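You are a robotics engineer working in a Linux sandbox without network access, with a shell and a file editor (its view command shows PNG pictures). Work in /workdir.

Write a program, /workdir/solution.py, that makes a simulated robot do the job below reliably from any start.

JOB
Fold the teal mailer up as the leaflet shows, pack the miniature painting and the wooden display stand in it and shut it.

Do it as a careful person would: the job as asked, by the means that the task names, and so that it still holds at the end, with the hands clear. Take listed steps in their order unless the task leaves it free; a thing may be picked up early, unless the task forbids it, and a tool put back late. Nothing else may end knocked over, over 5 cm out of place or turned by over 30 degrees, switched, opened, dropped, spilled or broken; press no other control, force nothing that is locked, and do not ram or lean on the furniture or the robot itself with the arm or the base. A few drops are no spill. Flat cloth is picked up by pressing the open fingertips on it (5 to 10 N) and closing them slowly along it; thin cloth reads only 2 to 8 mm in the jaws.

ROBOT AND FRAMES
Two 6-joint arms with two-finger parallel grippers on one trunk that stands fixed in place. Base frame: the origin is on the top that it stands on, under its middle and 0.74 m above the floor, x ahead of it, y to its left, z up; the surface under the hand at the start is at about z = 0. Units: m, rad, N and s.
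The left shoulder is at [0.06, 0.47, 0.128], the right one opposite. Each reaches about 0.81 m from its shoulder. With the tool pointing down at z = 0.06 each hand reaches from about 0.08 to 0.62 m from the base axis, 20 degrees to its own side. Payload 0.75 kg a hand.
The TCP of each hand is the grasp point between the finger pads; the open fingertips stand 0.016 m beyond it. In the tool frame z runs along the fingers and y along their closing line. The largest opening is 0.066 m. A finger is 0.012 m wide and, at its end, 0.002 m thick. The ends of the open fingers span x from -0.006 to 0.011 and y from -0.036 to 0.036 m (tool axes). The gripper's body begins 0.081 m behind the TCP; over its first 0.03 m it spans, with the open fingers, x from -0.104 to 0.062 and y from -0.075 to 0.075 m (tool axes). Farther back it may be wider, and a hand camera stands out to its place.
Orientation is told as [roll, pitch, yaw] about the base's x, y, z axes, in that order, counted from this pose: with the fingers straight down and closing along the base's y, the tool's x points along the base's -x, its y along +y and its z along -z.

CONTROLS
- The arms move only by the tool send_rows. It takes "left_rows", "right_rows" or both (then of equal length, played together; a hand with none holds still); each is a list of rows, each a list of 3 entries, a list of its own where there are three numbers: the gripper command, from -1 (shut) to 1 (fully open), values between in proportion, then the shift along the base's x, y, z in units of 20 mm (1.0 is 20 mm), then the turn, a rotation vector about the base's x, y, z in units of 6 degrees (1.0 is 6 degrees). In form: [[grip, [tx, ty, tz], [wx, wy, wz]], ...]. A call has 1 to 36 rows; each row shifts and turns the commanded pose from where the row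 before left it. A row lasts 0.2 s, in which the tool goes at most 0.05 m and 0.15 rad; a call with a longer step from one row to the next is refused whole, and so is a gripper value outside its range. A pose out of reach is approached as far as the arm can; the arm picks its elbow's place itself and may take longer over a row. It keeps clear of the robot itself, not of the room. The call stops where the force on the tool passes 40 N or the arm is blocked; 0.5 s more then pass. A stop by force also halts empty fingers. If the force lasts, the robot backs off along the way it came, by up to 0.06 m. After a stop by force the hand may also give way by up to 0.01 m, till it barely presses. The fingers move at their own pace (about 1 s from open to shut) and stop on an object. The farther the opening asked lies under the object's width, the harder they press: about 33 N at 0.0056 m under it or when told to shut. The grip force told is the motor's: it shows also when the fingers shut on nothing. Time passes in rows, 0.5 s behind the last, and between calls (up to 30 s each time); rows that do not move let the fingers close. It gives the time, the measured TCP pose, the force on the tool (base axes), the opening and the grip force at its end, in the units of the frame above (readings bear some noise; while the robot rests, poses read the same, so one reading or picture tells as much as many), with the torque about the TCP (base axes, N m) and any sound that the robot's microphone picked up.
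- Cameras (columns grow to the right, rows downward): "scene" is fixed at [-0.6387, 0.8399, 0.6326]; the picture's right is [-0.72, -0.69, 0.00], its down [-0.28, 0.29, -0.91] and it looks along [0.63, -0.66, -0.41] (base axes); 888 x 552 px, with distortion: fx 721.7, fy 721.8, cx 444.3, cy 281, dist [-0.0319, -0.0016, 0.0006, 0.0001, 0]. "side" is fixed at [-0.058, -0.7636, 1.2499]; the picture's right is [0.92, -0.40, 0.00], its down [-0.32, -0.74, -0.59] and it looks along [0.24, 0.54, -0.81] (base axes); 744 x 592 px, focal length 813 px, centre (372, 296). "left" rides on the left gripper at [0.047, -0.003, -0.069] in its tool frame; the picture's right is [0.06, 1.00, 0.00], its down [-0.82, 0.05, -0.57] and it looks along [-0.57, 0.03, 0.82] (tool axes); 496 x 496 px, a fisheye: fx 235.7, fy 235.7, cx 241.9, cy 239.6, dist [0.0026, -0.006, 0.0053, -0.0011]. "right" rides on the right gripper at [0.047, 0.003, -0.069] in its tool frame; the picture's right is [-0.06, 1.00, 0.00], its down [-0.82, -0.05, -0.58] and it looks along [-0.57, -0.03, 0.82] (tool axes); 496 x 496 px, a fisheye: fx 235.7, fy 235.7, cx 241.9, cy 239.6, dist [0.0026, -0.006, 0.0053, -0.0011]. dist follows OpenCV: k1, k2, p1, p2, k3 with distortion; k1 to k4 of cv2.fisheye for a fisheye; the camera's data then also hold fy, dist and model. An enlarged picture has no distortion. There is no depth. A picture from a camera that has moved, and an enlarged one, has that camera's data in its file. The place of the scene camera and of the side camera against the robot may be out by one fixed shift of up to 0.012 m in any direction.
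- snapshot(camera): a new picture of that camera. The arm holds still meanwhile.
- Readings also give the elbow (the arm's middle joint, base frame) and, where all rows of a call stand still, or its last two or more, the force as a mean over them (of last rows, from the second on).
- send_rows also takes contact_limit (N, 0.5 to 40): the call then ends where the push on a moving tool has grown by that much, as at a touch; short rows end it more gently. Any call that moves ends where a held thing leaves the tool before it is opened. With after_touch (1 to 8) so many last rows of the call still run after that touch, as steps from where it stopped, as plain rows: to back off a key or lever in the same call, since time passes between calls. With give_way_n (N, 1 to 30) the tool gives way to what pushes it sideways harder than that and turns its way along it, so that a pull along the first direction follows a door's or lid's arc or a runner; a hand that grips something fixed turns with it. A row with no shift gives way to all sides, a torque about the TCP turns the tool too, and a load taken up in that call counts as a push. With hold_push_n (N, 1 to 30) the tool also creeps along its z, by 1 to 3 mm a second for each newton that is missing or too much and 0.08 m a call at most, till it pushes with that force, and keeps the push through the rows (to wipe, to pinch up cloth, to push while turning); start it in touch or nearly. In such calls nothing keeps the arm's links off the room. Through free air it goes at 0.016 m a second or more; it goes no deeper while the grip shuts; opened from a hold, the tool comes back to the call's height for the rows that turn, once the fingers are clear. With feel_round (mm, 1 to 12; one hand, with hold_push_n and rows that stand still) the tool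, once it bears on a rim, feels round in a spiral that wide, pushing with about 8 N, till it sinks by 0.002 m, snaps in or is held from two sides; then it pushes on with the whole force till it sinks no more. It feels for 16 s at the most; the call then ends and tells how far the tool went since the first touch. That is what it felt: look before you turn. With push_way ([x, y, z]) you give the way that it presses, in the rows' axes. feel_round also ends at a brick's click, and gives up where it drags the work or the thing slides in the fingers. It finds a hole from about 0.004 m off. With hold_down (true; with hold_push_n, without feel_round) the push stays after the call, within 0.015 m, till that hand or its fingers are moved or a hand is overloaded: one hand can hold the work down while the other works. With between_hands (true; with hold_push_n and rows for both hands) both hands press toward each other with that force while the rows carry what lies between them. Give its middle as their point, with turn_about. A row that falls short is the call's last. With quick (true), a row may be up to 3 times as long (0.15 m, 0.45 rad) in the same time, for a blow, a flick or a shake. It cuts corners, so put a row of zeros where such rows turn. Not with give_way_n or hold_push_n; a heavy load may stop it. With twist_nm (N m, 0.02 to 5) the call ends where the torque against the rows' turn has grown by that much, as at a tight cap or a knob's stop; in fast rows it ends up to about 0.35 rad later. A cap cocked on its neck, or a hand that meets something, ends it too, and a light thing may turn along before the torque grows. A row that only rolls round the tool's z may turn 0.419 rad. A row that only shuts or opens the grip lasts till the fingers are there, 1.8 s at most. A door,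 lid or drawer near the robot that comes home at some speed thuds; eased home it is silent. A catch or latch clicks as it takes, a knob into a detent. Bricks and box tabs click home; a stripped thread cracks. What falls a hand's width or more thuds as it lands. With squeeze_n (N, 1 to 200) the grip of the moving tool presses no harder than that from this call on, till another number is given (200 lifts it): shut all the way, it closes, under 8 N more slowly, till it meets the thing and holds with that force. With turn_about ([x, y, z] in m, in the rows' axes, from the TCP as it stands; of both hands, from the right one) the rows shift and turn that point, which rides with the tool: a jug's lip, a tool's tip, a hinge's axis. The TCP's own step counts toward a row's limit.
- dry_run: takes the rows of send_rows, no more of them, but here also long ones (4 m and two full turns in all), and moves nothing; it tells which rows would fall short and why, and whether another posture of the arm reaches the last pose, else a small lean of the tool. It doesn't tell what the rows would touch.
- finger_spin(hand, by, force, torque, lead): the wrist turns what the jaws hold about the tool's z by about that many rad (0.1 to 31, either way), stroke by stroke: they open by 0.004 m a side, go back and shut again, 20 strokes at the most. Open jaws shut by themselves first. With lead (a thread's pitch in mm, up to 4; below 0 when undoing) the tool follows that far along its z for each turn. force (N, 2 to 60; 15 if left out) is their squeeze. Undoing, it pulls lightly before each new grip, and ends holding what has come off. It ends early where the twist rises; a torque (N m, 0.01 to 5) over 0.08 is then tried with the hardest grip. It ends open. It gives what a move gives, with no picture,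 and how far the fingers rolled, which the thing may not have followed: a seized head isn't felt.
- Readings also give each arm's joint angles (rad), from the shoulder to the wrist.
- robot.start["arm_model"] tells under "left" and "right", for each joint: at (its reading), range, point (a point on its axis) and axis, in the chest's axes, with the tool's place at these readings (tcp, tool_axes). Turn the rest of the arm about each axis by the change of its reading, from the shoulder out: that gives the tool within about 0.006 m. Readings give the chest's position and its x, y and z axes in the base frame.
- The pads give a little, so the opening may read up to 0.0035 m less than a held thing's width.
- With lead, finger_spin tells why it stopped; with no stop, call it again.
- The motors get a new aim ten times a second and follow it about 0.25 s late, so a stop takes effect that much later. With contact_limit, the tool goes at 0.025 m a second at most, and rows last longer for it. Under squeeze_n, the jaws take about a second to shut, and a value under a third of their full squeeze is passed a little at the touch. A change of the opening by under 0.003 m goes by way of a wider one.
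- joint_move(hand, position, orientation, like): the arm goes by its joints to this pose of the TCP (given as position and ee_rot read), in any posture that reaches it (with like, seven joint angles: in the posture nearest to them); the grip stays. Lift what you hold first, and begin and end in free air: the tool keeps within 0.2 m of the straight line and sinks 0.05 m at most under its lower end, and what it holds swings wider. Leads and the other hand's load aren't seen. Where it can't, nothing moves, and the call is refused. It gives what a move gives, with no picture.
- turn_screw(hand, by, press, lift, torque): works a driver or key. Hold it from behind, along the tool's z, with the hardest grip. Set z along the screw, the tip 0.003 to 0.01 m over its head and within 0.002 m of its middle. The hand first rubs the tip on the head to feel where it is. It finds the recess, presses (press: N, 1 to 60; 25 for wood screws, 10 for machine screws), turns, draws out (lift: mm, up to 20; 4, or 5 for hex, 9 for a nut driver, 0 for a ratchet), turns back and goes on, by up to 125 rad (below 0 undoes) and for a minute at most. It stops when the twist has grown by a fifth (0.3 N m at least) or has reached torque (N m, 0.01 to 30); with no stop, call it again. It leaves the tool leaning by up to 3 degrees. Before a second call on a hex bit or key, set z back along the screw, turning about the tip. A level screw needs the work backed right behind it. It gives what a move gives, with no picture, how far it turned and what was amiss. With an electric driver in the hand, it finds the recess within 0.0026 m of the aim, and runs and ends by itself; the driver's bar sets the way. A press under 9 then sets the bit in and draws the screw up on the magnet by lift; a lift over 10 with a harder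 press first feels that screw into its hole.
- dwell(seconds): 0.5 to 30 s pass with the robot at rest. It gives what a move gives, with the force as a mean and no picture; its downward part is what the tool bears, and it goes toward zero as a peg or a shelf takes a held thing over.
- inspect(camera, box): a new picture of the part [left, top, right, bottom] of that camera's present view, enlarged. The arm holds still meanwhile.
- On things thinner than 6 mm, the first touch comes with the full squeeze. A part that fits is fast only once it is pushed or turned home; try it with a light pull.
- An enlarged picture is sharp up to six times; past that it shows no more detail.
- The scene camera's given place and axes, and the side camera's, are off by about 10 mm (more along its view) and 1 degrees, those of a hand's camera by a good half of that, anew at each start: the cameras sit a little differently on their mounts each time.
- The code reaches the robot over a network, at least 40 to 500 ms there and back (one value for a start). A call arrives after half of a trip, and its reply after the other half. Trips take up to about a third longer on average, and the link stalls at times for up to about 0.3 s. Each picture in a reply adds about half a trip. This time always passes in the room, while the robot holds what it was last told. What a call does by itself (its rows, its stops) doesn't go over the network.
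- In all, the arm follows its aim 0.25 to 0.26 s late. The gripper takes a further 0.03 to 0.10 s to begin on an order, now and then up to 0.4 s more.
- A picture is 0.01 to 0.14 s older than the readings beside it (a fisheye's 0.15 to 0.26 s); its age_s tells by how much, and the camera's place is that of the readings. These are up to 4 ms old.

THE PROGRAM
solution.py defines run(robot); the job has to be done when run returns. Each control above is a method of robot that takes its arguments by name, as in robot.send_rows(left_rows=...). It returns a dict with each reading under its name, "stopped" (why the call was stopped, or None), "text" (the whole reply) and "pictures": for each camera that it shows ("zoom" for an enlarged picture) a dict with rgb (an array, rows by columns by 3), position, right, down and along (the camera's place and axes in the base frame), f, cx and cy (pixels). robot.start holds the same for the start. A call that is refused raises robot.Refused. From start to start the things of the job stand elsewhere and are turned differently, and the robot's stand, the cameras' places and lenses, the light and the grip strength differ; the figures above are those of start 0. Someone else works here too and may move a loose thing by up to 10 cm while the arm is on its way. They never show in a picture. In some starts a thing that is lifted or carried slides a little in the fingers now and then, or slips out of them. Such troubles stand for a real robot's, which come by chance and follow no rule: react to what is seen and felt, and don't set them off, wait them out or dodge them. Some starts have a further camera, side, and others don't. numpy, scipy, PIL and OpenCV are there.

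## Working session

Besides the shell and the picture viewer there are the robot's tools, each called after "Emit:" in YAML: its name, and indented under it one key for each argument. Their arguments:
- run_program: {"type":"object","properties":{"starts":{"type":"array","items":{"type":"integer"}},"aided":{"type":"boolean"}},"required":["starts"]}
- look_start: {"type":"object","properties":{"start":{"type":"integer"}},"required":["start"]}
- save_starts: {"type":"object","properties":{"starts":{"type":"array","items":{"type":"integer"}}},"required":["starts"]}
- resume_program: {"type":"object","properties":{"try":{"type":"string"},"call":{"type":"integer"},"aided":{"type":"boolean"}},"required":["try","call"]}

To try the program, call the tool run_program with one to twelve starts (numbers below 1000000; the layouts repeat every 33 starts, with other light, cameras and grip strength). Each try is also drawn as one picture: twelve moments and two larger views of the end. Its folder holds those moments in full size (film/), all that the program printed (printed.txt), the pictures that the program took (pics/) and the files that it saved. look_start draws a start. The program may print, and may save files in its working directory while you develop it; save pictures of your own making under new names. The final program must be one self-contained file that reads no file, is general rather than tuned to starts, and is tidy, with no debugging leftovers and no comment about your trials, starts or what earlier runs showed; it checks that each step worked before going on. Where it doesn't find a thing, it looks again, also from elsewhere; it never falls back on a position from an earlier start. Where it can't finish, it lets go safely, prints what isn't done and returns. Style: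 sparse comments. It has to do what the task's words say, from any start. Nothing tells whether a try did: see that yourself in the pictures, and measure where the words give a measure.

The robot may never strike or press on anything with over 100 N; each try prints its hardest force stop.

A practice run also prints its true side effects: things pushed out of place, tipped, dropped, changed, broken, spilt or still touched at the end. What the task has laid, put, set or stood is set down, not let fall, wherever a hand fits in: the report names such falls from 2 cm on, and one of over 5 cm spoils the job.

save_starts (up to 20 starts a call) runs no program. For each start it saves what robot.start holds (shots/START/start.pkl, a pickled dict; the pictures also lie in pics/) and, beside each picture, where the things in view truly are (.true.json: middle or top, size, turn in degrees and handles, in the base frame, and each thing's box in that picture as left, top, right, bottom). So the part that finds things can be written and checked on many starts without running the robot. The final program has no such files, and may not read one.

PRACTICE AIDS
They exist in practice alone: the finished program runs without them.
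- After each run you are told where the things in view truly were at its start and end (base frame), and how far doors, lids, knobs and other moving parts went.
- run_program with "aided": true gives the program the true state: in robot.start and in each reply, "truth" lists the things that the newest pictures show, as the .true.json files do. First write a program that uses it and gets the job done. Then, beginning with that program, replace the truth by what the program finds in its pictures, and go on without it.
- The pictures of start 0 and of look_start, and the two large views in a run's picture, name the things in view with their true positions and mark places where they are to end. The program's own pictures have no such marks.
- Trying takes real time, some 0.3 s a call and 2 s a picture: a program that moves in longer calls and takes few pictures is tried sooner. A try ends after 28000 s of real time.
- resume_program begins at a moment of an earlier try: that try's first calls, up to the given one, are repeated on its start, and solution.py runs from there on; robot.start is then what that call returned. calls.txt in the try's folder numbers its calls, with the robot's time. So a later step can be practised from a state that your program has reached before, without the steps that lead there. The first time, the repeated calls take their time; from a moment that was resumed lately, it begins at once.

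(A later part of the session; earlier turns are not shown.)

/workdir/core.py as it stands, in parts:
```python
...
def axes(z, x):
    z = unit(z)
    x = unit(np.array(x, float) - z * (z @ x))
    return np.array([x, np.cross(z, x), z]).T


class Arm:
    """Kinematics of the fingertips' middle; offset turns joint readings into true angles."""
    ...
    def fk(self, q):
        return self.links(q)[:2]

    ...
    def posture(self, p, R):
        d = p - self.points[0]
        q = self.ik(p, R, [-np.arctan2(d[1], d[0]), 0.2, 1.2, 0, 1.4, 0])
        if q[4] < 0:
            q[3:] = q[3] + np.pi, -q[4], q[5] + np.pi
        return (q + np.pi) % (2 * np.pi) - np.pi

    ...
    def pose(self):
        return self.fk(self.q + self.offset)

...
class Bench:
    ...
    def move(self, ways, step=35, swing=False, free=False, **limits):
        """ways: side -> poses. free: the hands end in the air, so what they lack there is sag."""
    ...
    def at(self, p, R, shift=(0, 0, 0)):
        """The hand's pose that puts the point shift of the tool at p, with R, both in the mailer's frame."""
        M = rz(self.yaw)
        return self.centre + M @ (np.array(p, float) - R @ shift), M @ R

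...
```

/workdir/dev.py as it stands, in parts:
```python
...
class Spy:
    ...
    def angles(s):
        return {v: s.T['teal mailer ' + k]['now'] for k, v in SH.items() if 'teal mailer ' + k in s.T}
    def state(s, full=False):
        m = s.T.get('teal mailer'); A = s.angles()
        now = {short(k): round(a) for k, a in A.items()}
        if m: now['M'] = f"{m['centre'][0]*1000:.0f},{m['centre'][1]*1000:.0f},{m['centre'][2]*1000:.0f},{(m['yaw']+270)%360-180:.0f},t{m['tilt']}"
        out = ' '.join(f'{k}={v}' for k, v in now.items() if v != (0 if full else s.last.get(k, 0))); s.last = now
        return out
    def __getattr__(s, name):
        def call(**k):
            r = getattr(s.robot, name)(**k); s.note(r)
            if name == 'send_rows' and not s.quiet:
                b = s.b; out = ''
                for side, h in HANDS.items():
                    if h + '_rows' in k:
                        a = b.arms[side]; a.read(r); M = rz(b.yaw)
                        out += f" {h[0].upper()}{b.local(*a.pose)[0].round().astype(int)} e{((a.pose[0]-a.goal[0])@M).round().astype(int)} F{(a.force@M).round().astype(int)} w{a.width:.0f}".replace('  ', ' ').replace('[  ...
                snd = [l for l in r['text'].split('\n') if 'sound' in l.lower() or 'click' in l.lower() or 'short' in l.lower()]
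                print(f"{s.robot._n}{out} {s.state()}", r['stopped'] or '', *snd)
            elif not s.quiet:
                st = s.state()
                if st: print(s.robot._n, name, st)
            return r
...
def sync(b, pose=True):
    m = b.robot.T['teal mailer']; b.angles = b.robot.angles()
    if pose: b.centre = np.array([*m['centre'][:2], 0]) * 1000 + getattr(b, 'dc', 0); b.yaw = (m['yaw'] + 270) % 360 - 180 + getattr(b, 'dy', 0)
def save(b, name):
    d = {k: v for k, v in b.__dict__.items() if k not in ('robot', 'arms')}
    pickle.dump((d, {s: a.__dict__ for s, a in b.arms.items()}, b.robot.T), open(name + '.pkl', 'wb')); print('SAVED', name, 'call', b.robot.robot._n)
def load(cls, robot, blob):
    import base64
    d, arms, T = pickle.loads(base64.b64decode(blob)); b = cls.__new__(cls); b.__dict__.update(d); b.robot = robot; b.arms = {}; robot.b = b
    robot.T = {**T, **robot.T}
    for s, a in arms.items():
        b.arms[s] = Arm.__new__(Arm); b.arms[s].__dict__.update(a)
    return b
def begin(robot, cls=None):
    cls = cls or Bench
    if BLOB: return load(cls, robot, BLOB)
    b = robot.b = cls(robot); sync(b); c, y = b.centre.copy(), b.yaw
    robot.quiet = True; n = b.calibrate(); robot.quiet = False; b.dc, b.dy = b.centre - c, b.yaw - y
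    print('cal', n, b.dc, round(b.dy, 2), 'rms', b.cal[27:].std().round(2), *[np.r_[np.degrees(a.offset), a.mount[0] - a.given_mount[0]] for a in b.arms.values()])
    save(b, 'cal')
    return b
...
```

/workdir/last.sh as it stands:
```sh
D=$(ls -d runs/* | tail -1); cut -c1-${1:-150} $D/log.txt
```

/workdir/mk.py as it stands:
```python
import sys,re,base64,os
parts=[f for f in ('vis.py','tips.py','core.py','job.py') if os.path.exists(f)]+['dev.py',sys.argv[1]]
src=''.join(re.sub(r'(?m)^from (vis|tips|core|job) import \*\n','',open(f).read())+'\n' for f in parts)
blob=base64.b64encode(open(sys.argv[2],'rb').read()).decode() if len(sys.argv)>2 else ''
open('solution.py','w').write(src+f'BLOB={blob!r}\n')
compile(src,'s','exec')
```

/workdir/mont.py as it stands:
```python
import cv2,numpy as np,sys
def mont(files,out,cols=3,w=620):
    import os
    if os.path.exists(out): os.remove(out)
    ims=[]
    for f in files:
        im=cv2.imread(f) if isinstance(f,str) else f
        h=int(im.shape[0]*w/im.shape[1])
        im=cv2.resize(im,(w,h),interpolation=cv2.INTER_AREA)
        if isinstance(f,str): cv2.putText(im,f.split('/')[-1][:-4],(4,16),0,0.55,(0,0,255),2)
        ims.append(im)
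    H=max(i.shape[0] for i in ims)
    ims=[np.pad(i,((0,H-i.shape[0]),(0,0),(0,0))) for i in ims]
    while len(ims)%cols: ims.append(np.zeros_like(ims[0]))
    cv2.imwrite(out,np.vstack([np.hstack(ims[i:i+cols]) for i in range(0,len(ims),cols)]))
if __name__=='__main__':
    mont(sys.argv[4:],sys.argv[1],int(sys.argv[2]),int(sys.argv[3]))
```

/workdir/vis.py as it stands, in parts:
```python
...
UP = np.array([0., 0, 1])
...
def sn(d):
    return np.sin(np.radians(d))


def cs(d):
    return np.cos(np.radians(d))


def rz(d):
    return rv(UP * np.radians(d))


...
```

Emit:
run_program:
  starts: [23]
  aided: true

```text
start 23: the program ran to its end; ended at 60 s after 42 calls; force stops 0; side effects: mailer is still touched; picture: runs/020_start23/film.png
truly, at the start (base frame, m): teal mailer middle [0.217, 0.042, 0.002], turned -84.0 degrees; miniature painting middle [0.35, 0.441, 0.008], turned 47.0 degrees; teal mailer inside top [0.221, 0.042, 0.003], turned -84.0 degrees; wooden display stand middle [0.066, -0.298, 0.008], turned -8.0 degrees; teal mailer right back ear middle [0.326, -0.083, 0.002], turned to 0.0 degrees (shut 90.0, open 0.0); teal mailer right lid wing middle [0.423, -0.059, 0.002], turned to 0.0 degrees (shut 90.0, open 0.0); teal mailer right outer wall middle [0.23, -0.098, 0.002], turned to 0.0 degrees (shut 90.0, open 0.0); teal mailer right wall top middle [0.233, -0.132, 0.002], turned to 0.0 degrees (shut 90.0, open 0.0); teal mailer back wall middle [0.314, 0.051, 0.002], turned to -0.0 degrees (shut 90.0, open 0.0); teal mailer right inner wall middle [0.237, -0.166, 0.002], turned to 0.0 degrees (shut 90.0, open 0.0); orange colour block middle [0.338, -0.24, 0.008], turned -7.0 degrees; teal mailer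 lid middle [0.41, 0.06, 0.002], turned to -0.0 degrees (shut 90.0, open 0.0); teal mailer right front ear middle [0.133, -0.102, 0.002], turned to -0.0 degrees (shut 90.0, open 0.0); teal mailer left back ear middle [0.3, 0.185, 0.002], turned to 0.0 degrees (shut 90.0, open 0.0); teal mailer tuck flap middle [0.503, 0.069, 0.002], turned to -0.0 degrees (shut 90.0, open 0.0); teal mailer left outer wall middle [0.203, 0.181, 0.002], turned to 0.0 degrees (shut 90.0, open 0.0)
truly, at the end (base frame, m): teal mailer middle [0.216, 0.041, 0.002], turned -85.0 degrees; miniature painting middle [0.35, 0.441, 0.008], turned 47.0 degrees; teal mailer inside top [0.22, 0.042, 0.003], turned -85.0 degrees; wooden display stand middle [0.066, -0.298, 0.008], turned -8.0 degrees; teal mailer right back ear middle [0.325, -0.084, 0.002], turned to 0.0 degrees (shut 90.0, open 0.0); teal mailer right outer wall middle [0.229, -0.098, 0.002], turned to 0.0 degrees (shut 90.0, open 0.0); teal mailer front wall middle [0.119, 0.032, 0.002], turned to 0.0 degrees (shut 90.0, open 0.0); teal mailer right wall top middle [0.233, -0.133, 0.002], turned to -0.0 degrees (shut 90.0, open 0.0); teal mailer back wall middle [0.314, 0.05, 0.002], turned to 0.0 degrees (shut 90.0, open 0.0); teal mailer right inner wall middle [0.236, -0.167, 0.002], turned to -0.0 degrees (shut 90.0, open 0.0); teal mailer right lid wing middle [0.423, -0.061, 0.002], turned to -0.0 degrees (shut 90.0, open 0.0); teal mailer left outer wall middle [0.203, 0.181, 0.002], turned to 0.0 degrees (shut 90.0, open 0.0); orange colour block middle [0.338, -0.24, 0.008], turned -7.0 degrees; teal mailer right front ear middle [0.133, -0.102, 0.002], turned to 0.0 degrees (shut 90.0, open 0.0); teal mailer left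 front ear middle [0.108, 0.167, 0.002], turned to 0.0 degrees (shut 90.0, open 0.0); teal mailer left back ear middle [0.3, 0.184, 0.002], turned to 0.0 degrees (shut 90.0, open 0.0)
truly, parts that move: teal mailer right back ear turns from 90 (shut) to 0 (open) degrees: 0 at the start, 0 to 0 on the way, 0 at the end; teal mailer right lid wing turns from 90 (shut) to 0 (open) degrees: 0 at the start, 0 to 0 on the way, -0 at the end; teal mailer right outer wall turns from 90 (shut) to 0 (open) degrees: 0 at the start, 0 to 0 on the way, 0 at the end; teal mailer right wall top turns from 90 (shut) to 0 (open) degrees: 0 at the start, 0 to 0 on the way, -0 at the end; teal mailer back wall turns from 90 (shut) to 0 (open) degrees: -0 at the start, -0 to -0 on the way, 0 at the end; teal mailer right inner wall turns from 90 (shut) to 0 (open) degrees: 0 at the start, 0 to 0 on the way, -0 at the end; teal mailer lid turns from 90 (shut) to 0 (open) degrees: -0 at the start, -0 to -0 on the way, -0 at the end; teal mailer right front ear turns from 90 (shut) to 0 (open) degrees: -0 at the start, -0 to -0 on the way, 0 at the end
```

```bash
cd /workdir; sh last.sh 200; D=$(ls -d runs/* | tail -1); ls $D/pics | tail -8
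```

```text
cal 10 [1.  0.8 0. ] -0.16 rms 0.71 [ -0.8  -0.6   0.7   1.4  -0.3  -0.4   5.5   0.9 -10.9] [ 0.  -0.6  0.5  1.5 -1.9 -2.  -8.5  1.4  6.1]
SAVED cal call 21
22 L[-10 -5 60] e[0 0 0] F[-2 4 0] w66 M=217,42,2,6,t0 
23 L[-11 -6 14] e[-1 -1 0] F[0 0 2] w66  
24 L[-10 -6 4] e[0 -1 6] F[-2 5 9] w66  
25 R[99 -132 61] e[1 -1 -1] F[-3 -2 1] w66  
26 R[99 -131 18] e[1 -1 2] F[1 1 2] w66  
27 R[98 -131 7] e[0 0 -1] F[0 -1 2] w66  
30 R[92 -132 8] e[4 -1 0] F[6 3 -2] w66 M=216,41,2,5,t0 
31 R[88 -130 11] e[0 0 -1] F[4 3 -3] w66  
32 R[86 -130 15] e[-1 1 -1] F[4 3 -2] w66  
33 R[85 -129 20] e[-2 1 0] F[3 1 -2] w66  
34 R[83 -129 24] e[-1 2 0] F[2 2 -2] w66  
35 R[80 -129 30] e[-1 1 -1] F[3 2 -2] w66  
36 R[75 -129 38] e[-1 2 -1] F[3 2 -3] w66  
37 R[69 -129 45] e[0 2 1] F[3 2 -2] w66  
034_right.json
034_right.png
046_right.json
046_right.png
048_side.json
048_side.png
051_scene.json
051_scene.png
```

```bash
cd /workdir; D=$(ls -d runs/* | tail -1); python3 mont.py pics/m.png 2 620 $D/pics/034_right.png $D/pics/051_scene.png
```

```text
(no output)
```

View /workdir/pics/m.png

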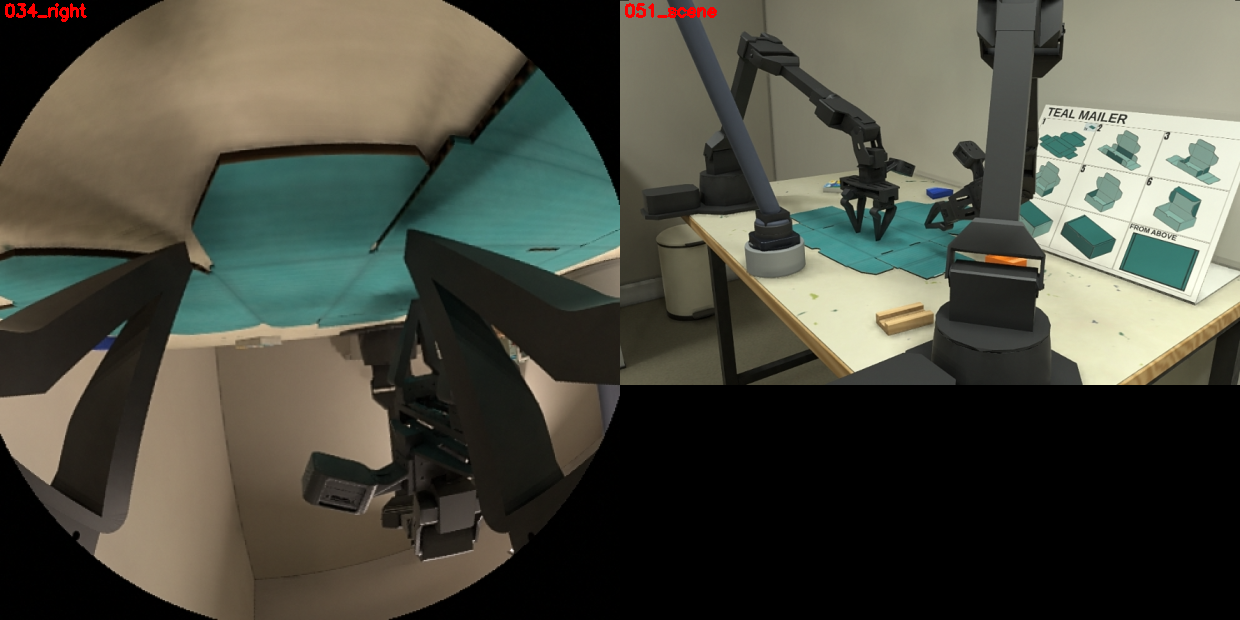

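```bash
cd /workdir; cat > e5.py <<'EOF'
def finger(R,d,w=66): return np.array([0,np.sign(R[:,1]@d)*w/2,0])
def main(robot):
    b=begin(robot); L,Rr=b.arms[1],b.arms[-1]; robot.quiet=True
    def hold(u,v,lean):
        RH=axes((0,-lean,-1),(0,-1,0)) if lean else axes((0,0,-1),(-1,0,0))
        b.move({1:b.at((u,v,60),RH)},swing=True,free=True)
        b.move({1:b.at((u,v,14),RH)},step=15,free=True)
        b.move({1:b.at((u,v,-6),RH)},step=4); print('hold',L.force)
    def attempt(edge,d,r,tilt,lean,low,comp,name,rise=0,step=3):
        sync(b); d=np.array([*d,0.]); e=np.array([*edge,0.])
        z=d*sn(lean)+np.array([0,sn(tilt),-cs(tilt)]); R=axes(z,(0,-cs(tilt),-sn(tilt)) if d[0] else (-1,0,0))
        P=lambda s,h: b.at(e+d*s+UP*(h+6.3*sn(tilt)+0.4),R,finger(R,-d))
        b.move({-1:P(-4,30)},swing=True,free=True); b.move({-1:P(-4,8)},step=10,free=True)
        b.move({-1:P(-4,low)},step=3); h0=(Rr.pose[0]-P(0,0)[0])[2]
        b.move({-1:P(comp,low+rise)},step=3); x=(Rr.pose[0]-P(0,0)[0])@rz(b.yaw); F=Rr.force@rz(b.yaw); out=[]
        for a in (6,12):
            b.move({-1:P(comp+r*(1-cs(a)),low+rise+r*sn(a))},step=step); A=robot.angles(); out+=[round(A[k],1) for k in name]
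        print(f'tilt {tilt} lean {lean} low {low} comp {comp} rise {rise}: h0 {h0:.1f} in {x@d:.1f} h {x[2]:.1f} F',F.round(),out,robot.state().split('M=')[1:])
        b.move({-1:P(-6,30)})
    hold(-10,-5,0)
    for tilt,lean,low,comp in [(45,6,-1,4),(45,6,-1,8),(45,0,0,8),(45,0,-1,12),(30,6,-1,8),(30,0,0,8),(0,6,0,8),(0,0,0,8),(0,12,0,8)]:
        attempt((125.2,-126),(-1,0),58,tilt,lean,low,comp,['back',('backear',-1)])
    b.move({1:b.at((-10,-5,60),axes((0,0,-1),(-1,0,0)))}); hold(30,0,0.6)
    for tilt,lean,low,comp in [(0,6,1,4),(0,6,0,8),(0,0,0,8),(0,12,0,8),(0,18,0,8),(30,6,0,8)]:
        attempt((-130,-85),(1,0),63,tilt,lean,low,comp,['front'])
EOF
python3 mk.py e5.py runs/020_start23/cal.pkl
```

```text
(no output)
```

Emit:
resume_program:
  try: "020_start23"
  call: 26
  aided: true

```text
start 23: the program crashed; ended at 139 s after 70 calls; force stops 2, the hardest at 45 N; side effects: mailer is still touched; picture: runs/021_start23/film.png
truly, at the start (base frame, m): teal mailer middle [0.217, 0.042, 0.002], turned -84.0 degrees; miniature painting middle [0.35, 0.441, 0.008], turned 47.0 degrees; teal mailer inside top [0.221, 0.042, 0.003], turned -84.0 degrees; wooden display stand middle [0.066, -0.298, 0.008], turned -8.0 degrees; teal mailer right back ear middle [0.326, -0.083, 0.002], turned to 0.0 degrees (shut 90.0, open 0.0); teal mailer right lid wing middle [0.423, -0.059, 0.002], turned to 0.0 degrees (shut 90.0, open 0.0); teal mailer right outer wall middle [0.23, -0.098, 0.002], turned to 0.0 degrees (shut 90.0, open 0.0); teal mailer right wall top middle [0.233, -0.132, 0.002], turned to 0.0 degrees (shut 90.0, open 0.0); teal mailer back wall middle [0.314, 0.051, 0.002], turned to -0.0 degrees (shut 90.0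, open 0.0); teal mailer right inner wall middle [0.237, -0.166, 0.002], turned to 0.0 degrees (shut 90.0, open 0.0); orange colour block middle [0.338, -0.24, 0.008], turned -7.0 degrees; teal mailer lid middle [0.41, 0.06, 0.002], turned to -0.0 degrees (shut 90.0, open 0.0); teal mailer right front ear middle [0.133, -0.102, 0.002], turned to -0.0 degrees (shut 90.0, open 0.0); teal mailer left back ear middle [0.3, 0.185, 0.002], turned to 0.0 degrees (shut 90.0, open 0.0); teal mailer tuck flap middle [0.503, 0.069, 0.002], turned to -0.0 degrees (shut 90.0, open 0.0); teal mailer left outer wall middle [0.203, 0.181, 0.002], turned to 0.0 degrees (shut 90.0, open 0.0)
truly, at the end (base frame, m): teal mailer middle [0.148, 0.031, 0.002], turned -86.0 degrees; miniature painting middle [0.35, 0.441, 0.008], turned 47.0 degrees; teal mailer inside top [0.152, 0.031, 0.003], turned -86.0 degrees; wooden display stand middle [0.066, -0.298, 0.008], turned -8.0 degrees; teal mailer right back ear middle [0.254, -0.097, 0.002], turned to 1.1 degrees (shut 90.0, open 0.0); teal mailer back wall middle [0.245, 0.038, 0.002], turned to 0.0 degrees (shut 90.0, open 0.0); teal mailer right lid wing middle [0.352, -0.076, 0.002], turned to 0.2 degrees (shut 90.0, open 0.0); teal mailer right outer wall middle [0.158, -0.109, 0.002], turned to 0.0 degrees (shut 90.0, open 0.0); teal mailer right wall top middle [0.16, -0.144, 0.002], turned to 0.0 degrees (shut 90.0, open 0.0); teal mailer front wall middle [0.05, 0.024, 0.002], turned to 0.3 degrees (shut 90.0, open 0.0); teal mailer left outer wall middle [0.137, 0.17, 0.002], turned to 0.1 degrees (shut 90.0, open 0.0); teal mailer left back ear middle [0.234, 0.172, 0.002], turned to 0.3 degrees (shut 90.0, open 0.0);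 teal mailer right inner wall middle [0.162, -0.178, 0.002], turned to 0.0 degrees (shut 90.0, open 0.0); teal mailer lid middle [0.341, 0.045, 0.002], turned to 0.0 degrees (shut 90.0, open 0.0); teal mailer left wall top middle [0.135, 0.205, 0.002], turned to -0.1 degrees (shut 90.0, open 0.0); teal mailer left front ear middle [0.041, 0.158, 0.002], turned to 0.3 degrees (shut 90.0, open 0.0)
truly, parts that move: teal mailer right back ear turns from 90 (shut) to 0 (open) degrees: 0 at the start, 0 to 1.3 on the way, 1.1 at the end; teal mailer right lid wing turns from 90 (shut) to 0 (open) degrees: 0 at the start, 0 to 0.2 on the way, 0.2 at the end; teal mailer right outer wall turns from 90 (shut) to 0 (open) degrees: 0 at the start, 0 to 0.6 on the way, 0 at the end; teal mailer right wall top turns from 90 (shut) to 0 (open) degrees: 0 at the start, 0 to 0 on the way, 0 at the end; teal mailer back wall turns from 90 (shut) to 0 (open) degrees: -0 at the start, -0 to 0.1 on the way, 0 at the end; teal mailer right inner wall turns from 90 (shut) to 0 (open) degrees: 0 at the start, 0 to 0 on the way, 0 at the end; teal mailer lid turns from 90 (shut) to 0 (open) degrees: -0 at the start, -0.1 to -0 on the way, 0 at the end; teal mailer right front ear turns from 90 (shut) to 0 (open) degrees: -0 at the start, -0 to 0.3 on the way, 0.2 at the end
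Traceback (most recent call last):
  File "solution.py", line 567, in run
    try: main(Spy(robot))
         ~~~~^^^^^^^^^^^^
  File "solution.py", line 594, in main
    attempt((-130,-85),(1,0),63,tilt,lean,low,comp,['front'])
    ~~~~~~~^^^^^^^^^^^^^^^^^^^^^^^^^^^^^^^^^^^^^^^^^^^^^^^^^^
  File "solution.py", line 582, in attempt
    b.move({-1:P(-4,30)},swing=True,free=True); b.move({-1:P(-4,8)},step=10,free=True)
    ~~~~~~^^^^^^^^^^^^^^^^^^^^^^^^^^^^^^^^^^^^
  File "solution.py", line 439, in move
    plans = {s: self.arms[s].plan(way if isinstance(way, list) else [way], step, swing) for s, way in ways.items()}
                ~~~~~~~~~~~~~~~~~^^^^^^^^^^^^^^^^^^^^^^^^^^^^^^^^^^^^^^^^^^^^^^^^^^^^^^
  File "solution.py", line 397, in plan
    raise Stuck(f'the {self.name} hand does not reach {p1.round()}')
<run_path>.Stuck: the right hand does not reach [ 54. -60.  34.]
```

```bash
cd /workdir; sh last.sh 200; sed -n 17,30p runs/020_start23/calls.txt
```

```text
hold [-0.1  2.   3.3]
tilt 45 lean 6 low -1 comp 4 rise 0: h0 -0.4 in 2.7 h -0.4 F [ 5.  2. -2.] [-0.0, 0.7, -0.0, 0.7] ['172,37,2,13,t0']
tilt 45 lean 6 low -1 comp 8 rise 0: h0 -0.2 in 5.1 h -0.4 F [ 5.  2. -1.] [0.0, 1.3, 0.0, 1.3] ['168,36,2,11,t0']
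tilt 45 lean 0 low 0 comp 8 rise 0: h0 2.1 in 3.0 h 2.0 F [5. 0. 1.] [-0.0, 1.1, -0.0, 1.1] ['164,37,2,10,t0']
tilt 45 lean 0 low -1 comp 12 rise 0: h0 1.5 in 5.5 h 2.2 F [ 5.  2. -0.] [-0.0, 1.0, -0.0, 1.0] ['158,37,2,8,t0']
tilt 30 lean 6 low -1 comp 8 rise 0: h0 -0.1 in 5.2 h -0.5 F [ 4.  3. -2.] [-0.0, 1.3, -0.0, 1.3] ['154,37,2,6,t0']
tilt 30 lean 0 low 0 comp 8 rise 0: h0 2.3 in 1.8 h 2.6 F [ 5.  3. -1.] [-0.0, 1.1, -0.0, 1.1] ['151,38,2,5,t0']
tilt 0 lean 6 low 0 comp 8 rise 0: h0 26.6 in -5.9 h 27.4 F [ 7.  5. 22.] [0.0, 1.1, 0.0, 1.1] ['152,38,2,5,t0']
tilt 0 lean 0 low 0 comp 8 rise 0: h0 35.5 in -7.1 h 35.5 F [ 9.  4. 16.] [0.0, 1.1, -0.0, 1.1] ['148,38,2,4,t0']
tilt 0 lean 12 low 0 comp 8 rise 0: h0 15.5 in -6.2 h 16.7 F [10.  9. 22.] [0.0, 1.1, 0.0, 1.1] ['146,37,2,4,t0']
hold [-1.2  7.4 19. ]
17 26.4 s send_rows
18 27.6 s dwell
19 27.7 s snapshot
20 28.2 s snapshot
21 33.3 s send_rows
22 34.8 s send_rows
23 36.2 s send_rows
24 42.5 s send_rows
25 44.0 s send_rows
26 45.2 s send_rows
27 46.3 s dwell
28 46.4 s snapshot
29 48.0 s send_rows
30 49.0 s send_rows
```

```bash
cd /workdir; sed -i "s/print('SAVED', name, 'call', b.robot.robot._n)/print('SAVED', name, 'call', b.robot.robot._n - 1)/; s/print(f\"{s.robot._n}{out}/print(f\"{s.robot._n - 1}{out}/; s/if st: print(s.robot._n, name, st)/if st: print(s.robot._n - 1, name, st)/" dev.py; sed -i "s/,(0,6,0,8),(0,0,0,8),(0,12,0,8)\]:/]:/" e5.py; sed -i "s/    try: main(Spy(robot))/    try: main(Spy(robot))\n    except Exception:\n        import traceback; print(*traceback.format_exc().split('\\\\n')[-8:], sep='\\\\n')/" dev.py; python3 mk.py e5.py runs/020_start23/cal.pkl
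```

```text
(no output)
```

Emit:
resume_program:
  try: "020_start23"
  call: 20
  aided: true

```text
start 23: the program ran to its end; ended at 99 s after 49 calls; force stops 0; side effects: mailer is still touched; picture: runs/022_start23/film.png
truly, at the start (base frame, m): teal mailer middle [0.217, 0.042, 0.002], turned -84.0 degrees; miniature painting middle [0.35, 0.441, 0.008], turned 47.0 degrees; teal mailer inside top [0.221, 0.042, 0.003], turned -84.0 degrees; wooden display stand middle [0.066, -0.298, 0.008], turned -8.0 degrees; teal mailer right back ear middle [0.326, -0.083, 0.002], turned to 0.0 degrees (shut 90.0, open 0.0); teal mailer right lid wing middle [0.423, -0.059, 0.002], turned to 0.0 degrees (shut 90.0, open 0.0); teal mailer right outer wall middle [0.23, -0.098, 0.002], turned to 0.0 degrees (shut 90.0, open 0.0); teal mailer right wall top middle [0.233, -0.132, 0.002], turned to 0.0 degrees (shut 90.0, open 0.0); teal mailer back wall middle [0.314, 0.051, 0.002], turned to -0.0 degrees (shut 90.0, open 0.0); teal mailer right inner wall middle [0.237, -0.166, 0.002], turned to 0.0 degrees (shut 90.0, open 0.0); orange colour block middle [0.338, -0.24, 0.008], turned -7.0 degrees; teal mailer lid middle [0.41, 0.06, 0.002], turned to -0.0 degrees (shut 90.0, open 0.0); teal mailer right front ear middle [0.133, -0.102, 0.002], turned to -0.0 degrees (shut 90.0, open 0.0); teal mailer left back ear middle [0.3, 0.185, 0.002], turned to 0.0 degrees (shut 90.0, open 0.0); teal mailer tuck flap middle [0.503, 0.069, 0.002], turned to -0.0 degrees (shut 90.0, open 0.0); teal mailer left outer wall middle [0.203, 0.181, 0.002], turned to 0.0 degrees (shut 90.0, open 0.0)
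truly, at the end (base frame, m): teal mailer middle [0.218, 0.036, 0.002], turned -84.0 degrees; miniature painting middle [0.35, 0.441, 0.008], turned 47.0 degrees; teal mailer inside top [0.222, 0.037, 0.003], turned -84.0 degrees; wooden display stand middle [0.066, -0.298, 0.008], turned -8.0 degrees; teal mailer right back ear middle [0.328, -0.088, 0.002], turned to 0.0 degrees (shut 90.0, open 0.0); teal mailer back wall middle [0.316, 0.046, 0.002], turned to 0.0 degrees (shut 90.0, open 0.0); teal mailer right outer wall middle [0.232, -0.103, 0.002], turned to 0.0 degrees (shut 90.0, open 0.0); teal mailer right lid wing middle [0.425, -0.065, 0.002], turned to 0.0 degrees (shut 90.0, open 0.0); teal mailer right wall top middle [0.235, -0.138, 0.002], turned to 0.0 degrees (shut 90.0, open 0.0); teal mailer front wall middle [0.121, 0.027, 0.002], turned to 0.0 degrees (shut 90.0, open 0.0); teal mailer left outer wall middle [0.205, 0.176, 0.002], turned to 0.0 degrees (shut 90.0, open 0.0); teal mailer right inner wall middle [0.239, -0.172, 0.002], turned to -0.0 degrees (shut 90.0, open 0.0); teal mailer left back ear middle [0.302, 0.18, 0.002], turned to 0.0 degrees (shut 90.0, open 0.0); orange colour block middle [0.338, -0.24, 0.008], turned -7.0 degrees; teal mailer lid middle [0.412, 0.055, 0.002], turned to -0.0 degrees (shut 90.0, open 0.0); teal mailer left wall top middle [0.201, 0.21, 0.002], turned to -0.0 degrees (shut 90.0, open 0.0)
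truly, parts that move: teal mailer right back ear turns from 90 (shut) to 0 (open) degrees: 0 at the start, 0 to 0 on the way, 0 at the end; teal mailer right lid wing turns from 90 (shut) to 0 (open) degrees: 0 at the start, 0 to 0 on the way, 0 at the end; teal mailer right outer wall turns from 90 (shut) to 0 (open) degrees: 0 at the start, 0 to 0 on the way, 0 at the end; teal mailer right wall top turns from 90 (shut) to 0 (open) degrees: 0 at the start, 0 to 0 on the way, 0 at the end; teal mailer back wall turns from 90 (shut) to 0 (open) degrees: -0 at the start, -0 to -0 on the way, 0 at the end; teal mailer right inner wall turns from 90 (shut) to 0 (open) degrees: 0 at the start, 0 to 0 on the way, -0 at the end; teal mailer lid turns from 90 (shut) to 0 (open) degrees: -0 at the start, -0 to -0 on the way, -0 at the end; teal mailer right front ear turns from 90 (shut) to 0 (open) degrees: -0 at the start, -0 to -0 on the way, 0 at the end
```

```bash
cd /workdir; sh last.sh 200
```

```text
hold [-1.3  4.3 22.2]
tilt 45 lean 6 low -1 comp 4 rise 0: h0 0.1 in -0.6 h 0.1 F [ 7.  2. -1.] [0.0, 0.0, 0.0, 0.0] ['217,42,2,6,t0']
tilt 45 lean 6 low -1 comp 8 rise 0: h0 0.2 in -0.5 h 1.6 F [ 7.  1. -3.] [0.0, 0.0, 0.0, 0.0] ['217,41,2,6,t0']
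tilt 45 lean 0 low 0 comp 8 rise 0: h0 2.0 in 3.3 h 2.6 F [ 4.  2. -1.] [0.0, 0.0, 0.0, 0.0] []
tilt 45 lean 0 low -1 comp 12 rise 0: h0 1.9 in 9.6 h 2.3 F [4. 2. 0.] [0.0, 0.0, 0.0, 0.0] []
tilt 30 lean 6 low -1 comp 8 rise 0: h0 0.0 in -0.4 h 0.4 F [ 8.  4. -1.] [0.0, 0.0, 0.0, 0.0] ['217,41,2,5,t0']
tilt 30 lean 0 low 0 comp 8 rise 0: h0 2.2 in 2.7 h 3.0 F [4. 3. 1.] [0.0, 0.0, 0.0, 0.0] ['217,41,2,6,t0']
hold [-2.1  8.6 19.3]
    ~~~~~~^^^^^^^^^^^^^^^^^^^^^^^^^^^^^^^^^^^^
  File "solution.py", line 439, in move
    plans = {s: self.arms[s].plan(way if isinstance(way, list) else [way], step, swing) for s, way in ways.items()}
                ~~~~~~~~~~~~~~~~~^^^^^^^^^^^^^^^^^^^^^^^^^^^^^^^^^^^^^^^^^^^^^^^^^^^^^^
  File "solution.py", line 397, in plan
    raise Stuck(f'the {self.name} hand does not reach {p1.round()}')
<run_path>.Stuck: the right hand does not reach [127. -58.  34.]
```

```bash
cd /workdir; python3 - <<'EOF'
from core import *
import pickle
s=pickle.load(open('shots/23/start.pkl','rb')); a=Arm(s,-1)
R=rz(6)@axes((0.1,0,-1),(0,-1,0)); p=np.array([127,-58,34.]); q=a.posture(p,R); print(q,a.fk(q)[0],a.range.T, a.q)
EOF
```

```text
[-1.67968943 -2.25070536  1.74475343  2.94936567  2.60700481 -0.38166578] [127.00068807 -58.00053342  34.00039692] [[-3.05433 -1.81514  0.03491 -3.05433 -1.8326  -3.05433]
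 [ 3.05433  1.22173  3.10669  3.05433  2.19911  3.05433]] [ 9.39373221e-01  4.53118705e-01  1.00976389e+00 -3.40616979e-04
  1.69585223e+00  9.35140171e-01]
```

```bash
cd /workdir; sed -i 's/\[-np.arctan2(d\[1\], d\[0\]), 0.2/[self.axes[0, 2] * np.arctan2(d[1], d[0]), 0.2/' core.py
cat > e5.py <<'EOF'
def finger(R,d,w=66): return np.array([0,np.sign(R[:,1]@d)*w/2,0])
def main(robot):
    b=begin(robot); L,Rr=b.arms[1],b.arms[-1]; robot.quiet=True
    def hold(u,v,lean):
        RH=axes((0,-lean,-1),(0,-1,0)) if lean else axes((0,0,-1),(-1,0,0))
        b.move({1:b.at((u,v,60),RH)},swing=True,free=True)
        b.move({1:b.at((u,v,14),RH)},step=15,free=True)
        b.move({1:b.at((u,v,-6),RH)},step=4); print('hold',L.force)
    def attempt(edge,d,t,r,tilt,lean,low,comp,name,hs=(1,2,4,7,11)):
        sync(b); d=np.array([*d,0.]); e=np.array([*edge,0.]); t=np.array([*t,0.])
        z=d*sn(lean)+cs(lean)*(-t*sn(tilt)-UP*cs(tilt)); R=axes(z,t)
        P=lambda s,h: b.at(e+d*s+UP*(h+6.3*abs(sn(tilt))+0.4),R,finger(R,-d))
        def now():
            x=(Rr.pose[0]-P(0,0)[0])@rz(b.yaw); return f"({x@d:.1f},{x[2]:.1f}|{-Rr.force@rz(b.yaw)@d:.0f}|{','.join(str(robot.angles()[k]) for k in name)})"
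        b.move({-1:P(-4,30)},swing=True,free=True); b.move({-1:P(-4,8)},step=10,free=True)
        b.move({-1:P(-4,low)},step=3); out=now()
        b.move({-1:P(comp,low)},step=3); out+=now()
        for h in hs:
            b.move({-1:P(comp+r-np.sqrt(r*r-h*h),low+h)},step=3); out+=now()
        print(f'tilt {tilt} lean {lean} low {low} comp {comp}:',out,*robot.state().split('M=')[1:])
        b.move({-1:P(-6,30)})
    hold(30,0,0.6)
    for tilt,lean,low,comp in [(45,6,0,6),(20,6,0,6),(0,18,0,6),(0,12,0,6),(0,6,0,6)]:
        attempt((-130,-85),(1,0),(0,-1),63,tilt,lean,low,comp,['front'])
EOF
python3 mk.py e5.py runs/020_start23/cal.pkl
```

```text
(no output)
```

Emit:
resume_program:
  try: "020_start23"
  call: 20
  aided: true

```text
start 23: the program ran to its end; ended at 92 s after 53 calls; force stops 0; side effects: mailer is still touched; picture: runs/023_start23/film.png
truly, at the start (base frame, m): teal mailer middle [0.217, 0.042, 0.002], turned -84.0 degrees; miniature painting middle [0.35, 0.441, 0.008], turned 47.0 degrees; teal mailer inside top [0.221, 0.042, 0.003], turned -84.0 degrees; wooden display stand middle [0.066, -0.298, 0.008], turned -8.0 degrees; teal mailer right back ear middle [0.326, -0.083, 0.002], turned to 0.0 degrees (shut 90.0, open 0.0); teal mailer right lid wing middle [0.423, -0.059, 0.002], turned to 0.0 degrees (shut 90.0, open 0.0); teal mailer right outer wall middle [0.23, -0.098, 0.002], turned to 0.0 degrees (shut 90.0, open 0.0); teal mailer right wall top middle [0.233, -0.132, 0.002], turned to 0.0 degrees (shut 90.0, open 0.0); teal mailer back wall middle [0.314, 0.051, 0.002], turned to -0.0 degrees (shut 90.0, open 0.0); teal mailer right inner wall middle [0.237, -0.166, 0.002], turned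 to 0.0 degrees (shut 90.0, open 0.0); orange colour block middle [0.338, -0.24, 0.008], turned -7.0 degrees; teal mailer lid middle [0.41, 0.06, 0.002], turned to -0.0 degrees (shut 90.0, open 0.0); teal mailer right front ear middle [0.133, -0.102, 0.002], turned to -0.0 degrees (shut 90.0, open 0.0); teal mailer left back ear middle [0.3, 0.185, 0.002], turned to 0.0 degrees (shut 90.0, open 0.0); teal mailer tuck flap middle [0.503, 0.069, 0.002], turned to -0.0 degrees (shut 90.0, open 0.0); teal mailer left outer wall middle [0.203, 0.181, 0.002], turned to 0.0 degrees (shut 90.0, open 0.0)
truly, at the end (base frame, m): teal mailer middle [0.219, 0.036, 0.002], turned -84.0 degrees; miniature painting middle [0.35, 0.441, 0.008], turned 47.0 degrees; teal mailer inside top [0.223, 0.036, 0.003], turned -84.0 degrees; wooden display stand middle [0.066, -0.298, 0.008], turned -8.0 degrees; teal mailer back wall middle [0.317, 0.046, 0.002], turned to 0.0 degrees (shut 90.0, open 0.0); teal mailer right front ear middle [0.137, -0.108, 0.002], turned to -0.0 degrees (shut 90.0, open 0.0); teal mailer front wall middle [0.122, 0.026, 0.002], turned to 1.3 degrees (shut 90.0, open 0.0); teal mailer left outer wall middle [0.205, 0.175, 0.002], turned to 0.0 degrees (shut 90.0, open 0.0); teal mailer right outer wall middle [0.234, -0.104, 0.002], turned to 0.0 degrees (shut 90.0, open 0.0); teal mailer left back ear middle [0.301, 0.18, 0.002], turned to 0.0 degrees (shut 90.0, open 0.0); teal mailer right wall top middle [0.237, -0.138, 0.002], turned to -0.0 degrees (shut 90.0, open 0.0); teal mailer right back ear middle [0.329, -0.088, 0.002], turned to 0.0 degrees (shut 90.0, open 0.0); teal mailer lid middle [0.413, 0.056, 0.002], turned to -0.0 degrees (shut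 90.0, open 0.0); teal mailer left wall top middle [0.201, 0.21, 0.002], turned to -0.0 degrees (shut 90.0, open 0.0); teal mailer right inner wall middle [0.241, -0.172, 0.002], turned to -0.0 degrees (shut 90.0, open 0.0); teal mailer left front ear middle [0.109, 0.16, 0.002], turned to -0.0 degrees (shut 90.0, open 0.0)
truly, parts that move: teal mailer right back ear turns from 90 (shut) to 0 (open) degrees: 0 at the start, 0 to 0 on the way, 0 at the end; teal mailer right lid wing turns from 90 (shut) to 0 (open) degrees: 0 at the start, 0 to 0 on the way, 0 at the end; teal mailer right outer wall turns from 90 (shut) to 0 (open) degrees: 0 at the start, 0 to 0 on the way, 0 at the end; teal mailer right wall top turns from 90 (shut) to 0 (open) degrees: 0 at the start, 0 to 0 on the way, -0 at the end; teal mailer back wall turns from 90 (shut) to 0 (open) degrees: -0 at the start, -0 to -0 on the way, 0 at the end; teal mailer right inner wall turns from 90 (shut) to 0 (open) degrees: 0 at the start, 0 to 0 on the way, -0 at the end; teal mailer lid turns from 90 (shut) to 0 (open) degrees: -0 at the start, -0 to -0 on the way, -0 at the end; teal mailer right front ear turns from 90 (shut) to 0 (open) degrees: -0 at the start, -0 to -0 on the way, -0 at the end
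```

```bash
cd /workdir; sh last.sh 250
```

```text
hold [-2.1  7.6 19.7]
tilt 45 lean 6 low 0 comp 6: (-2.8,0.3|0|0.0)(2.5,-1.5|4|0.0)(2.6,-1.3|0|0.4)(2.5,1.0|1|1.9)(6.8,4.2|-0|1.2)(7.7,7.0|-1|1.2)(8.2,11.3|-1|1.2) 219,37,2,6,t0
tilt 20 lean 6 low 0 comp 6: (-3.8,-0.1|-0|1.2)(1.7,-0.9|4|1.1)(1.8,-0.8|2|1.4)(1.8,-0.2|1|2.1)(1.6,1.0|3|3.0)(7.1,6.4|-0|1.1)(7.3,10.0|0|1.1) 219,36,2,6,t0
tilt 0 lean 18 low 0 comp 6: (-4.3,0.0|-0|1.1)(2.0,-0.3|4|1.0)(2.0,-0.4|3|1.0)(2.0,0.2|3|1.7)(2.1,1.5|2|2.7)(2.4,4.0|2|4.8)(2.3,7.6|1|4.4)
tilt 0 lean 12 low 0 comp 6: (-3.9,-0.4|-1|0.4)(2.2,-0.5|2|0.3)(2.0,-0.4|1|0.3)(2.0,0.2|2|0.7)(3.2,2.8|0|0.7)(5.0,6.9|-0|0.7)(5.5,9.7|0|0.7)
tilt 0 lean 6 low 0 comp 6: (-4.5,-0.3|-1|0.7)(-0.6,-0.8|4|0.7)(2.1,-0.7|1|0.7)(2.1,-0.5|0|0.8)(2.2,2.3|0|1.4)(3.7,6.0|0|1.3)(5.4,9.4|1|1.3)
```

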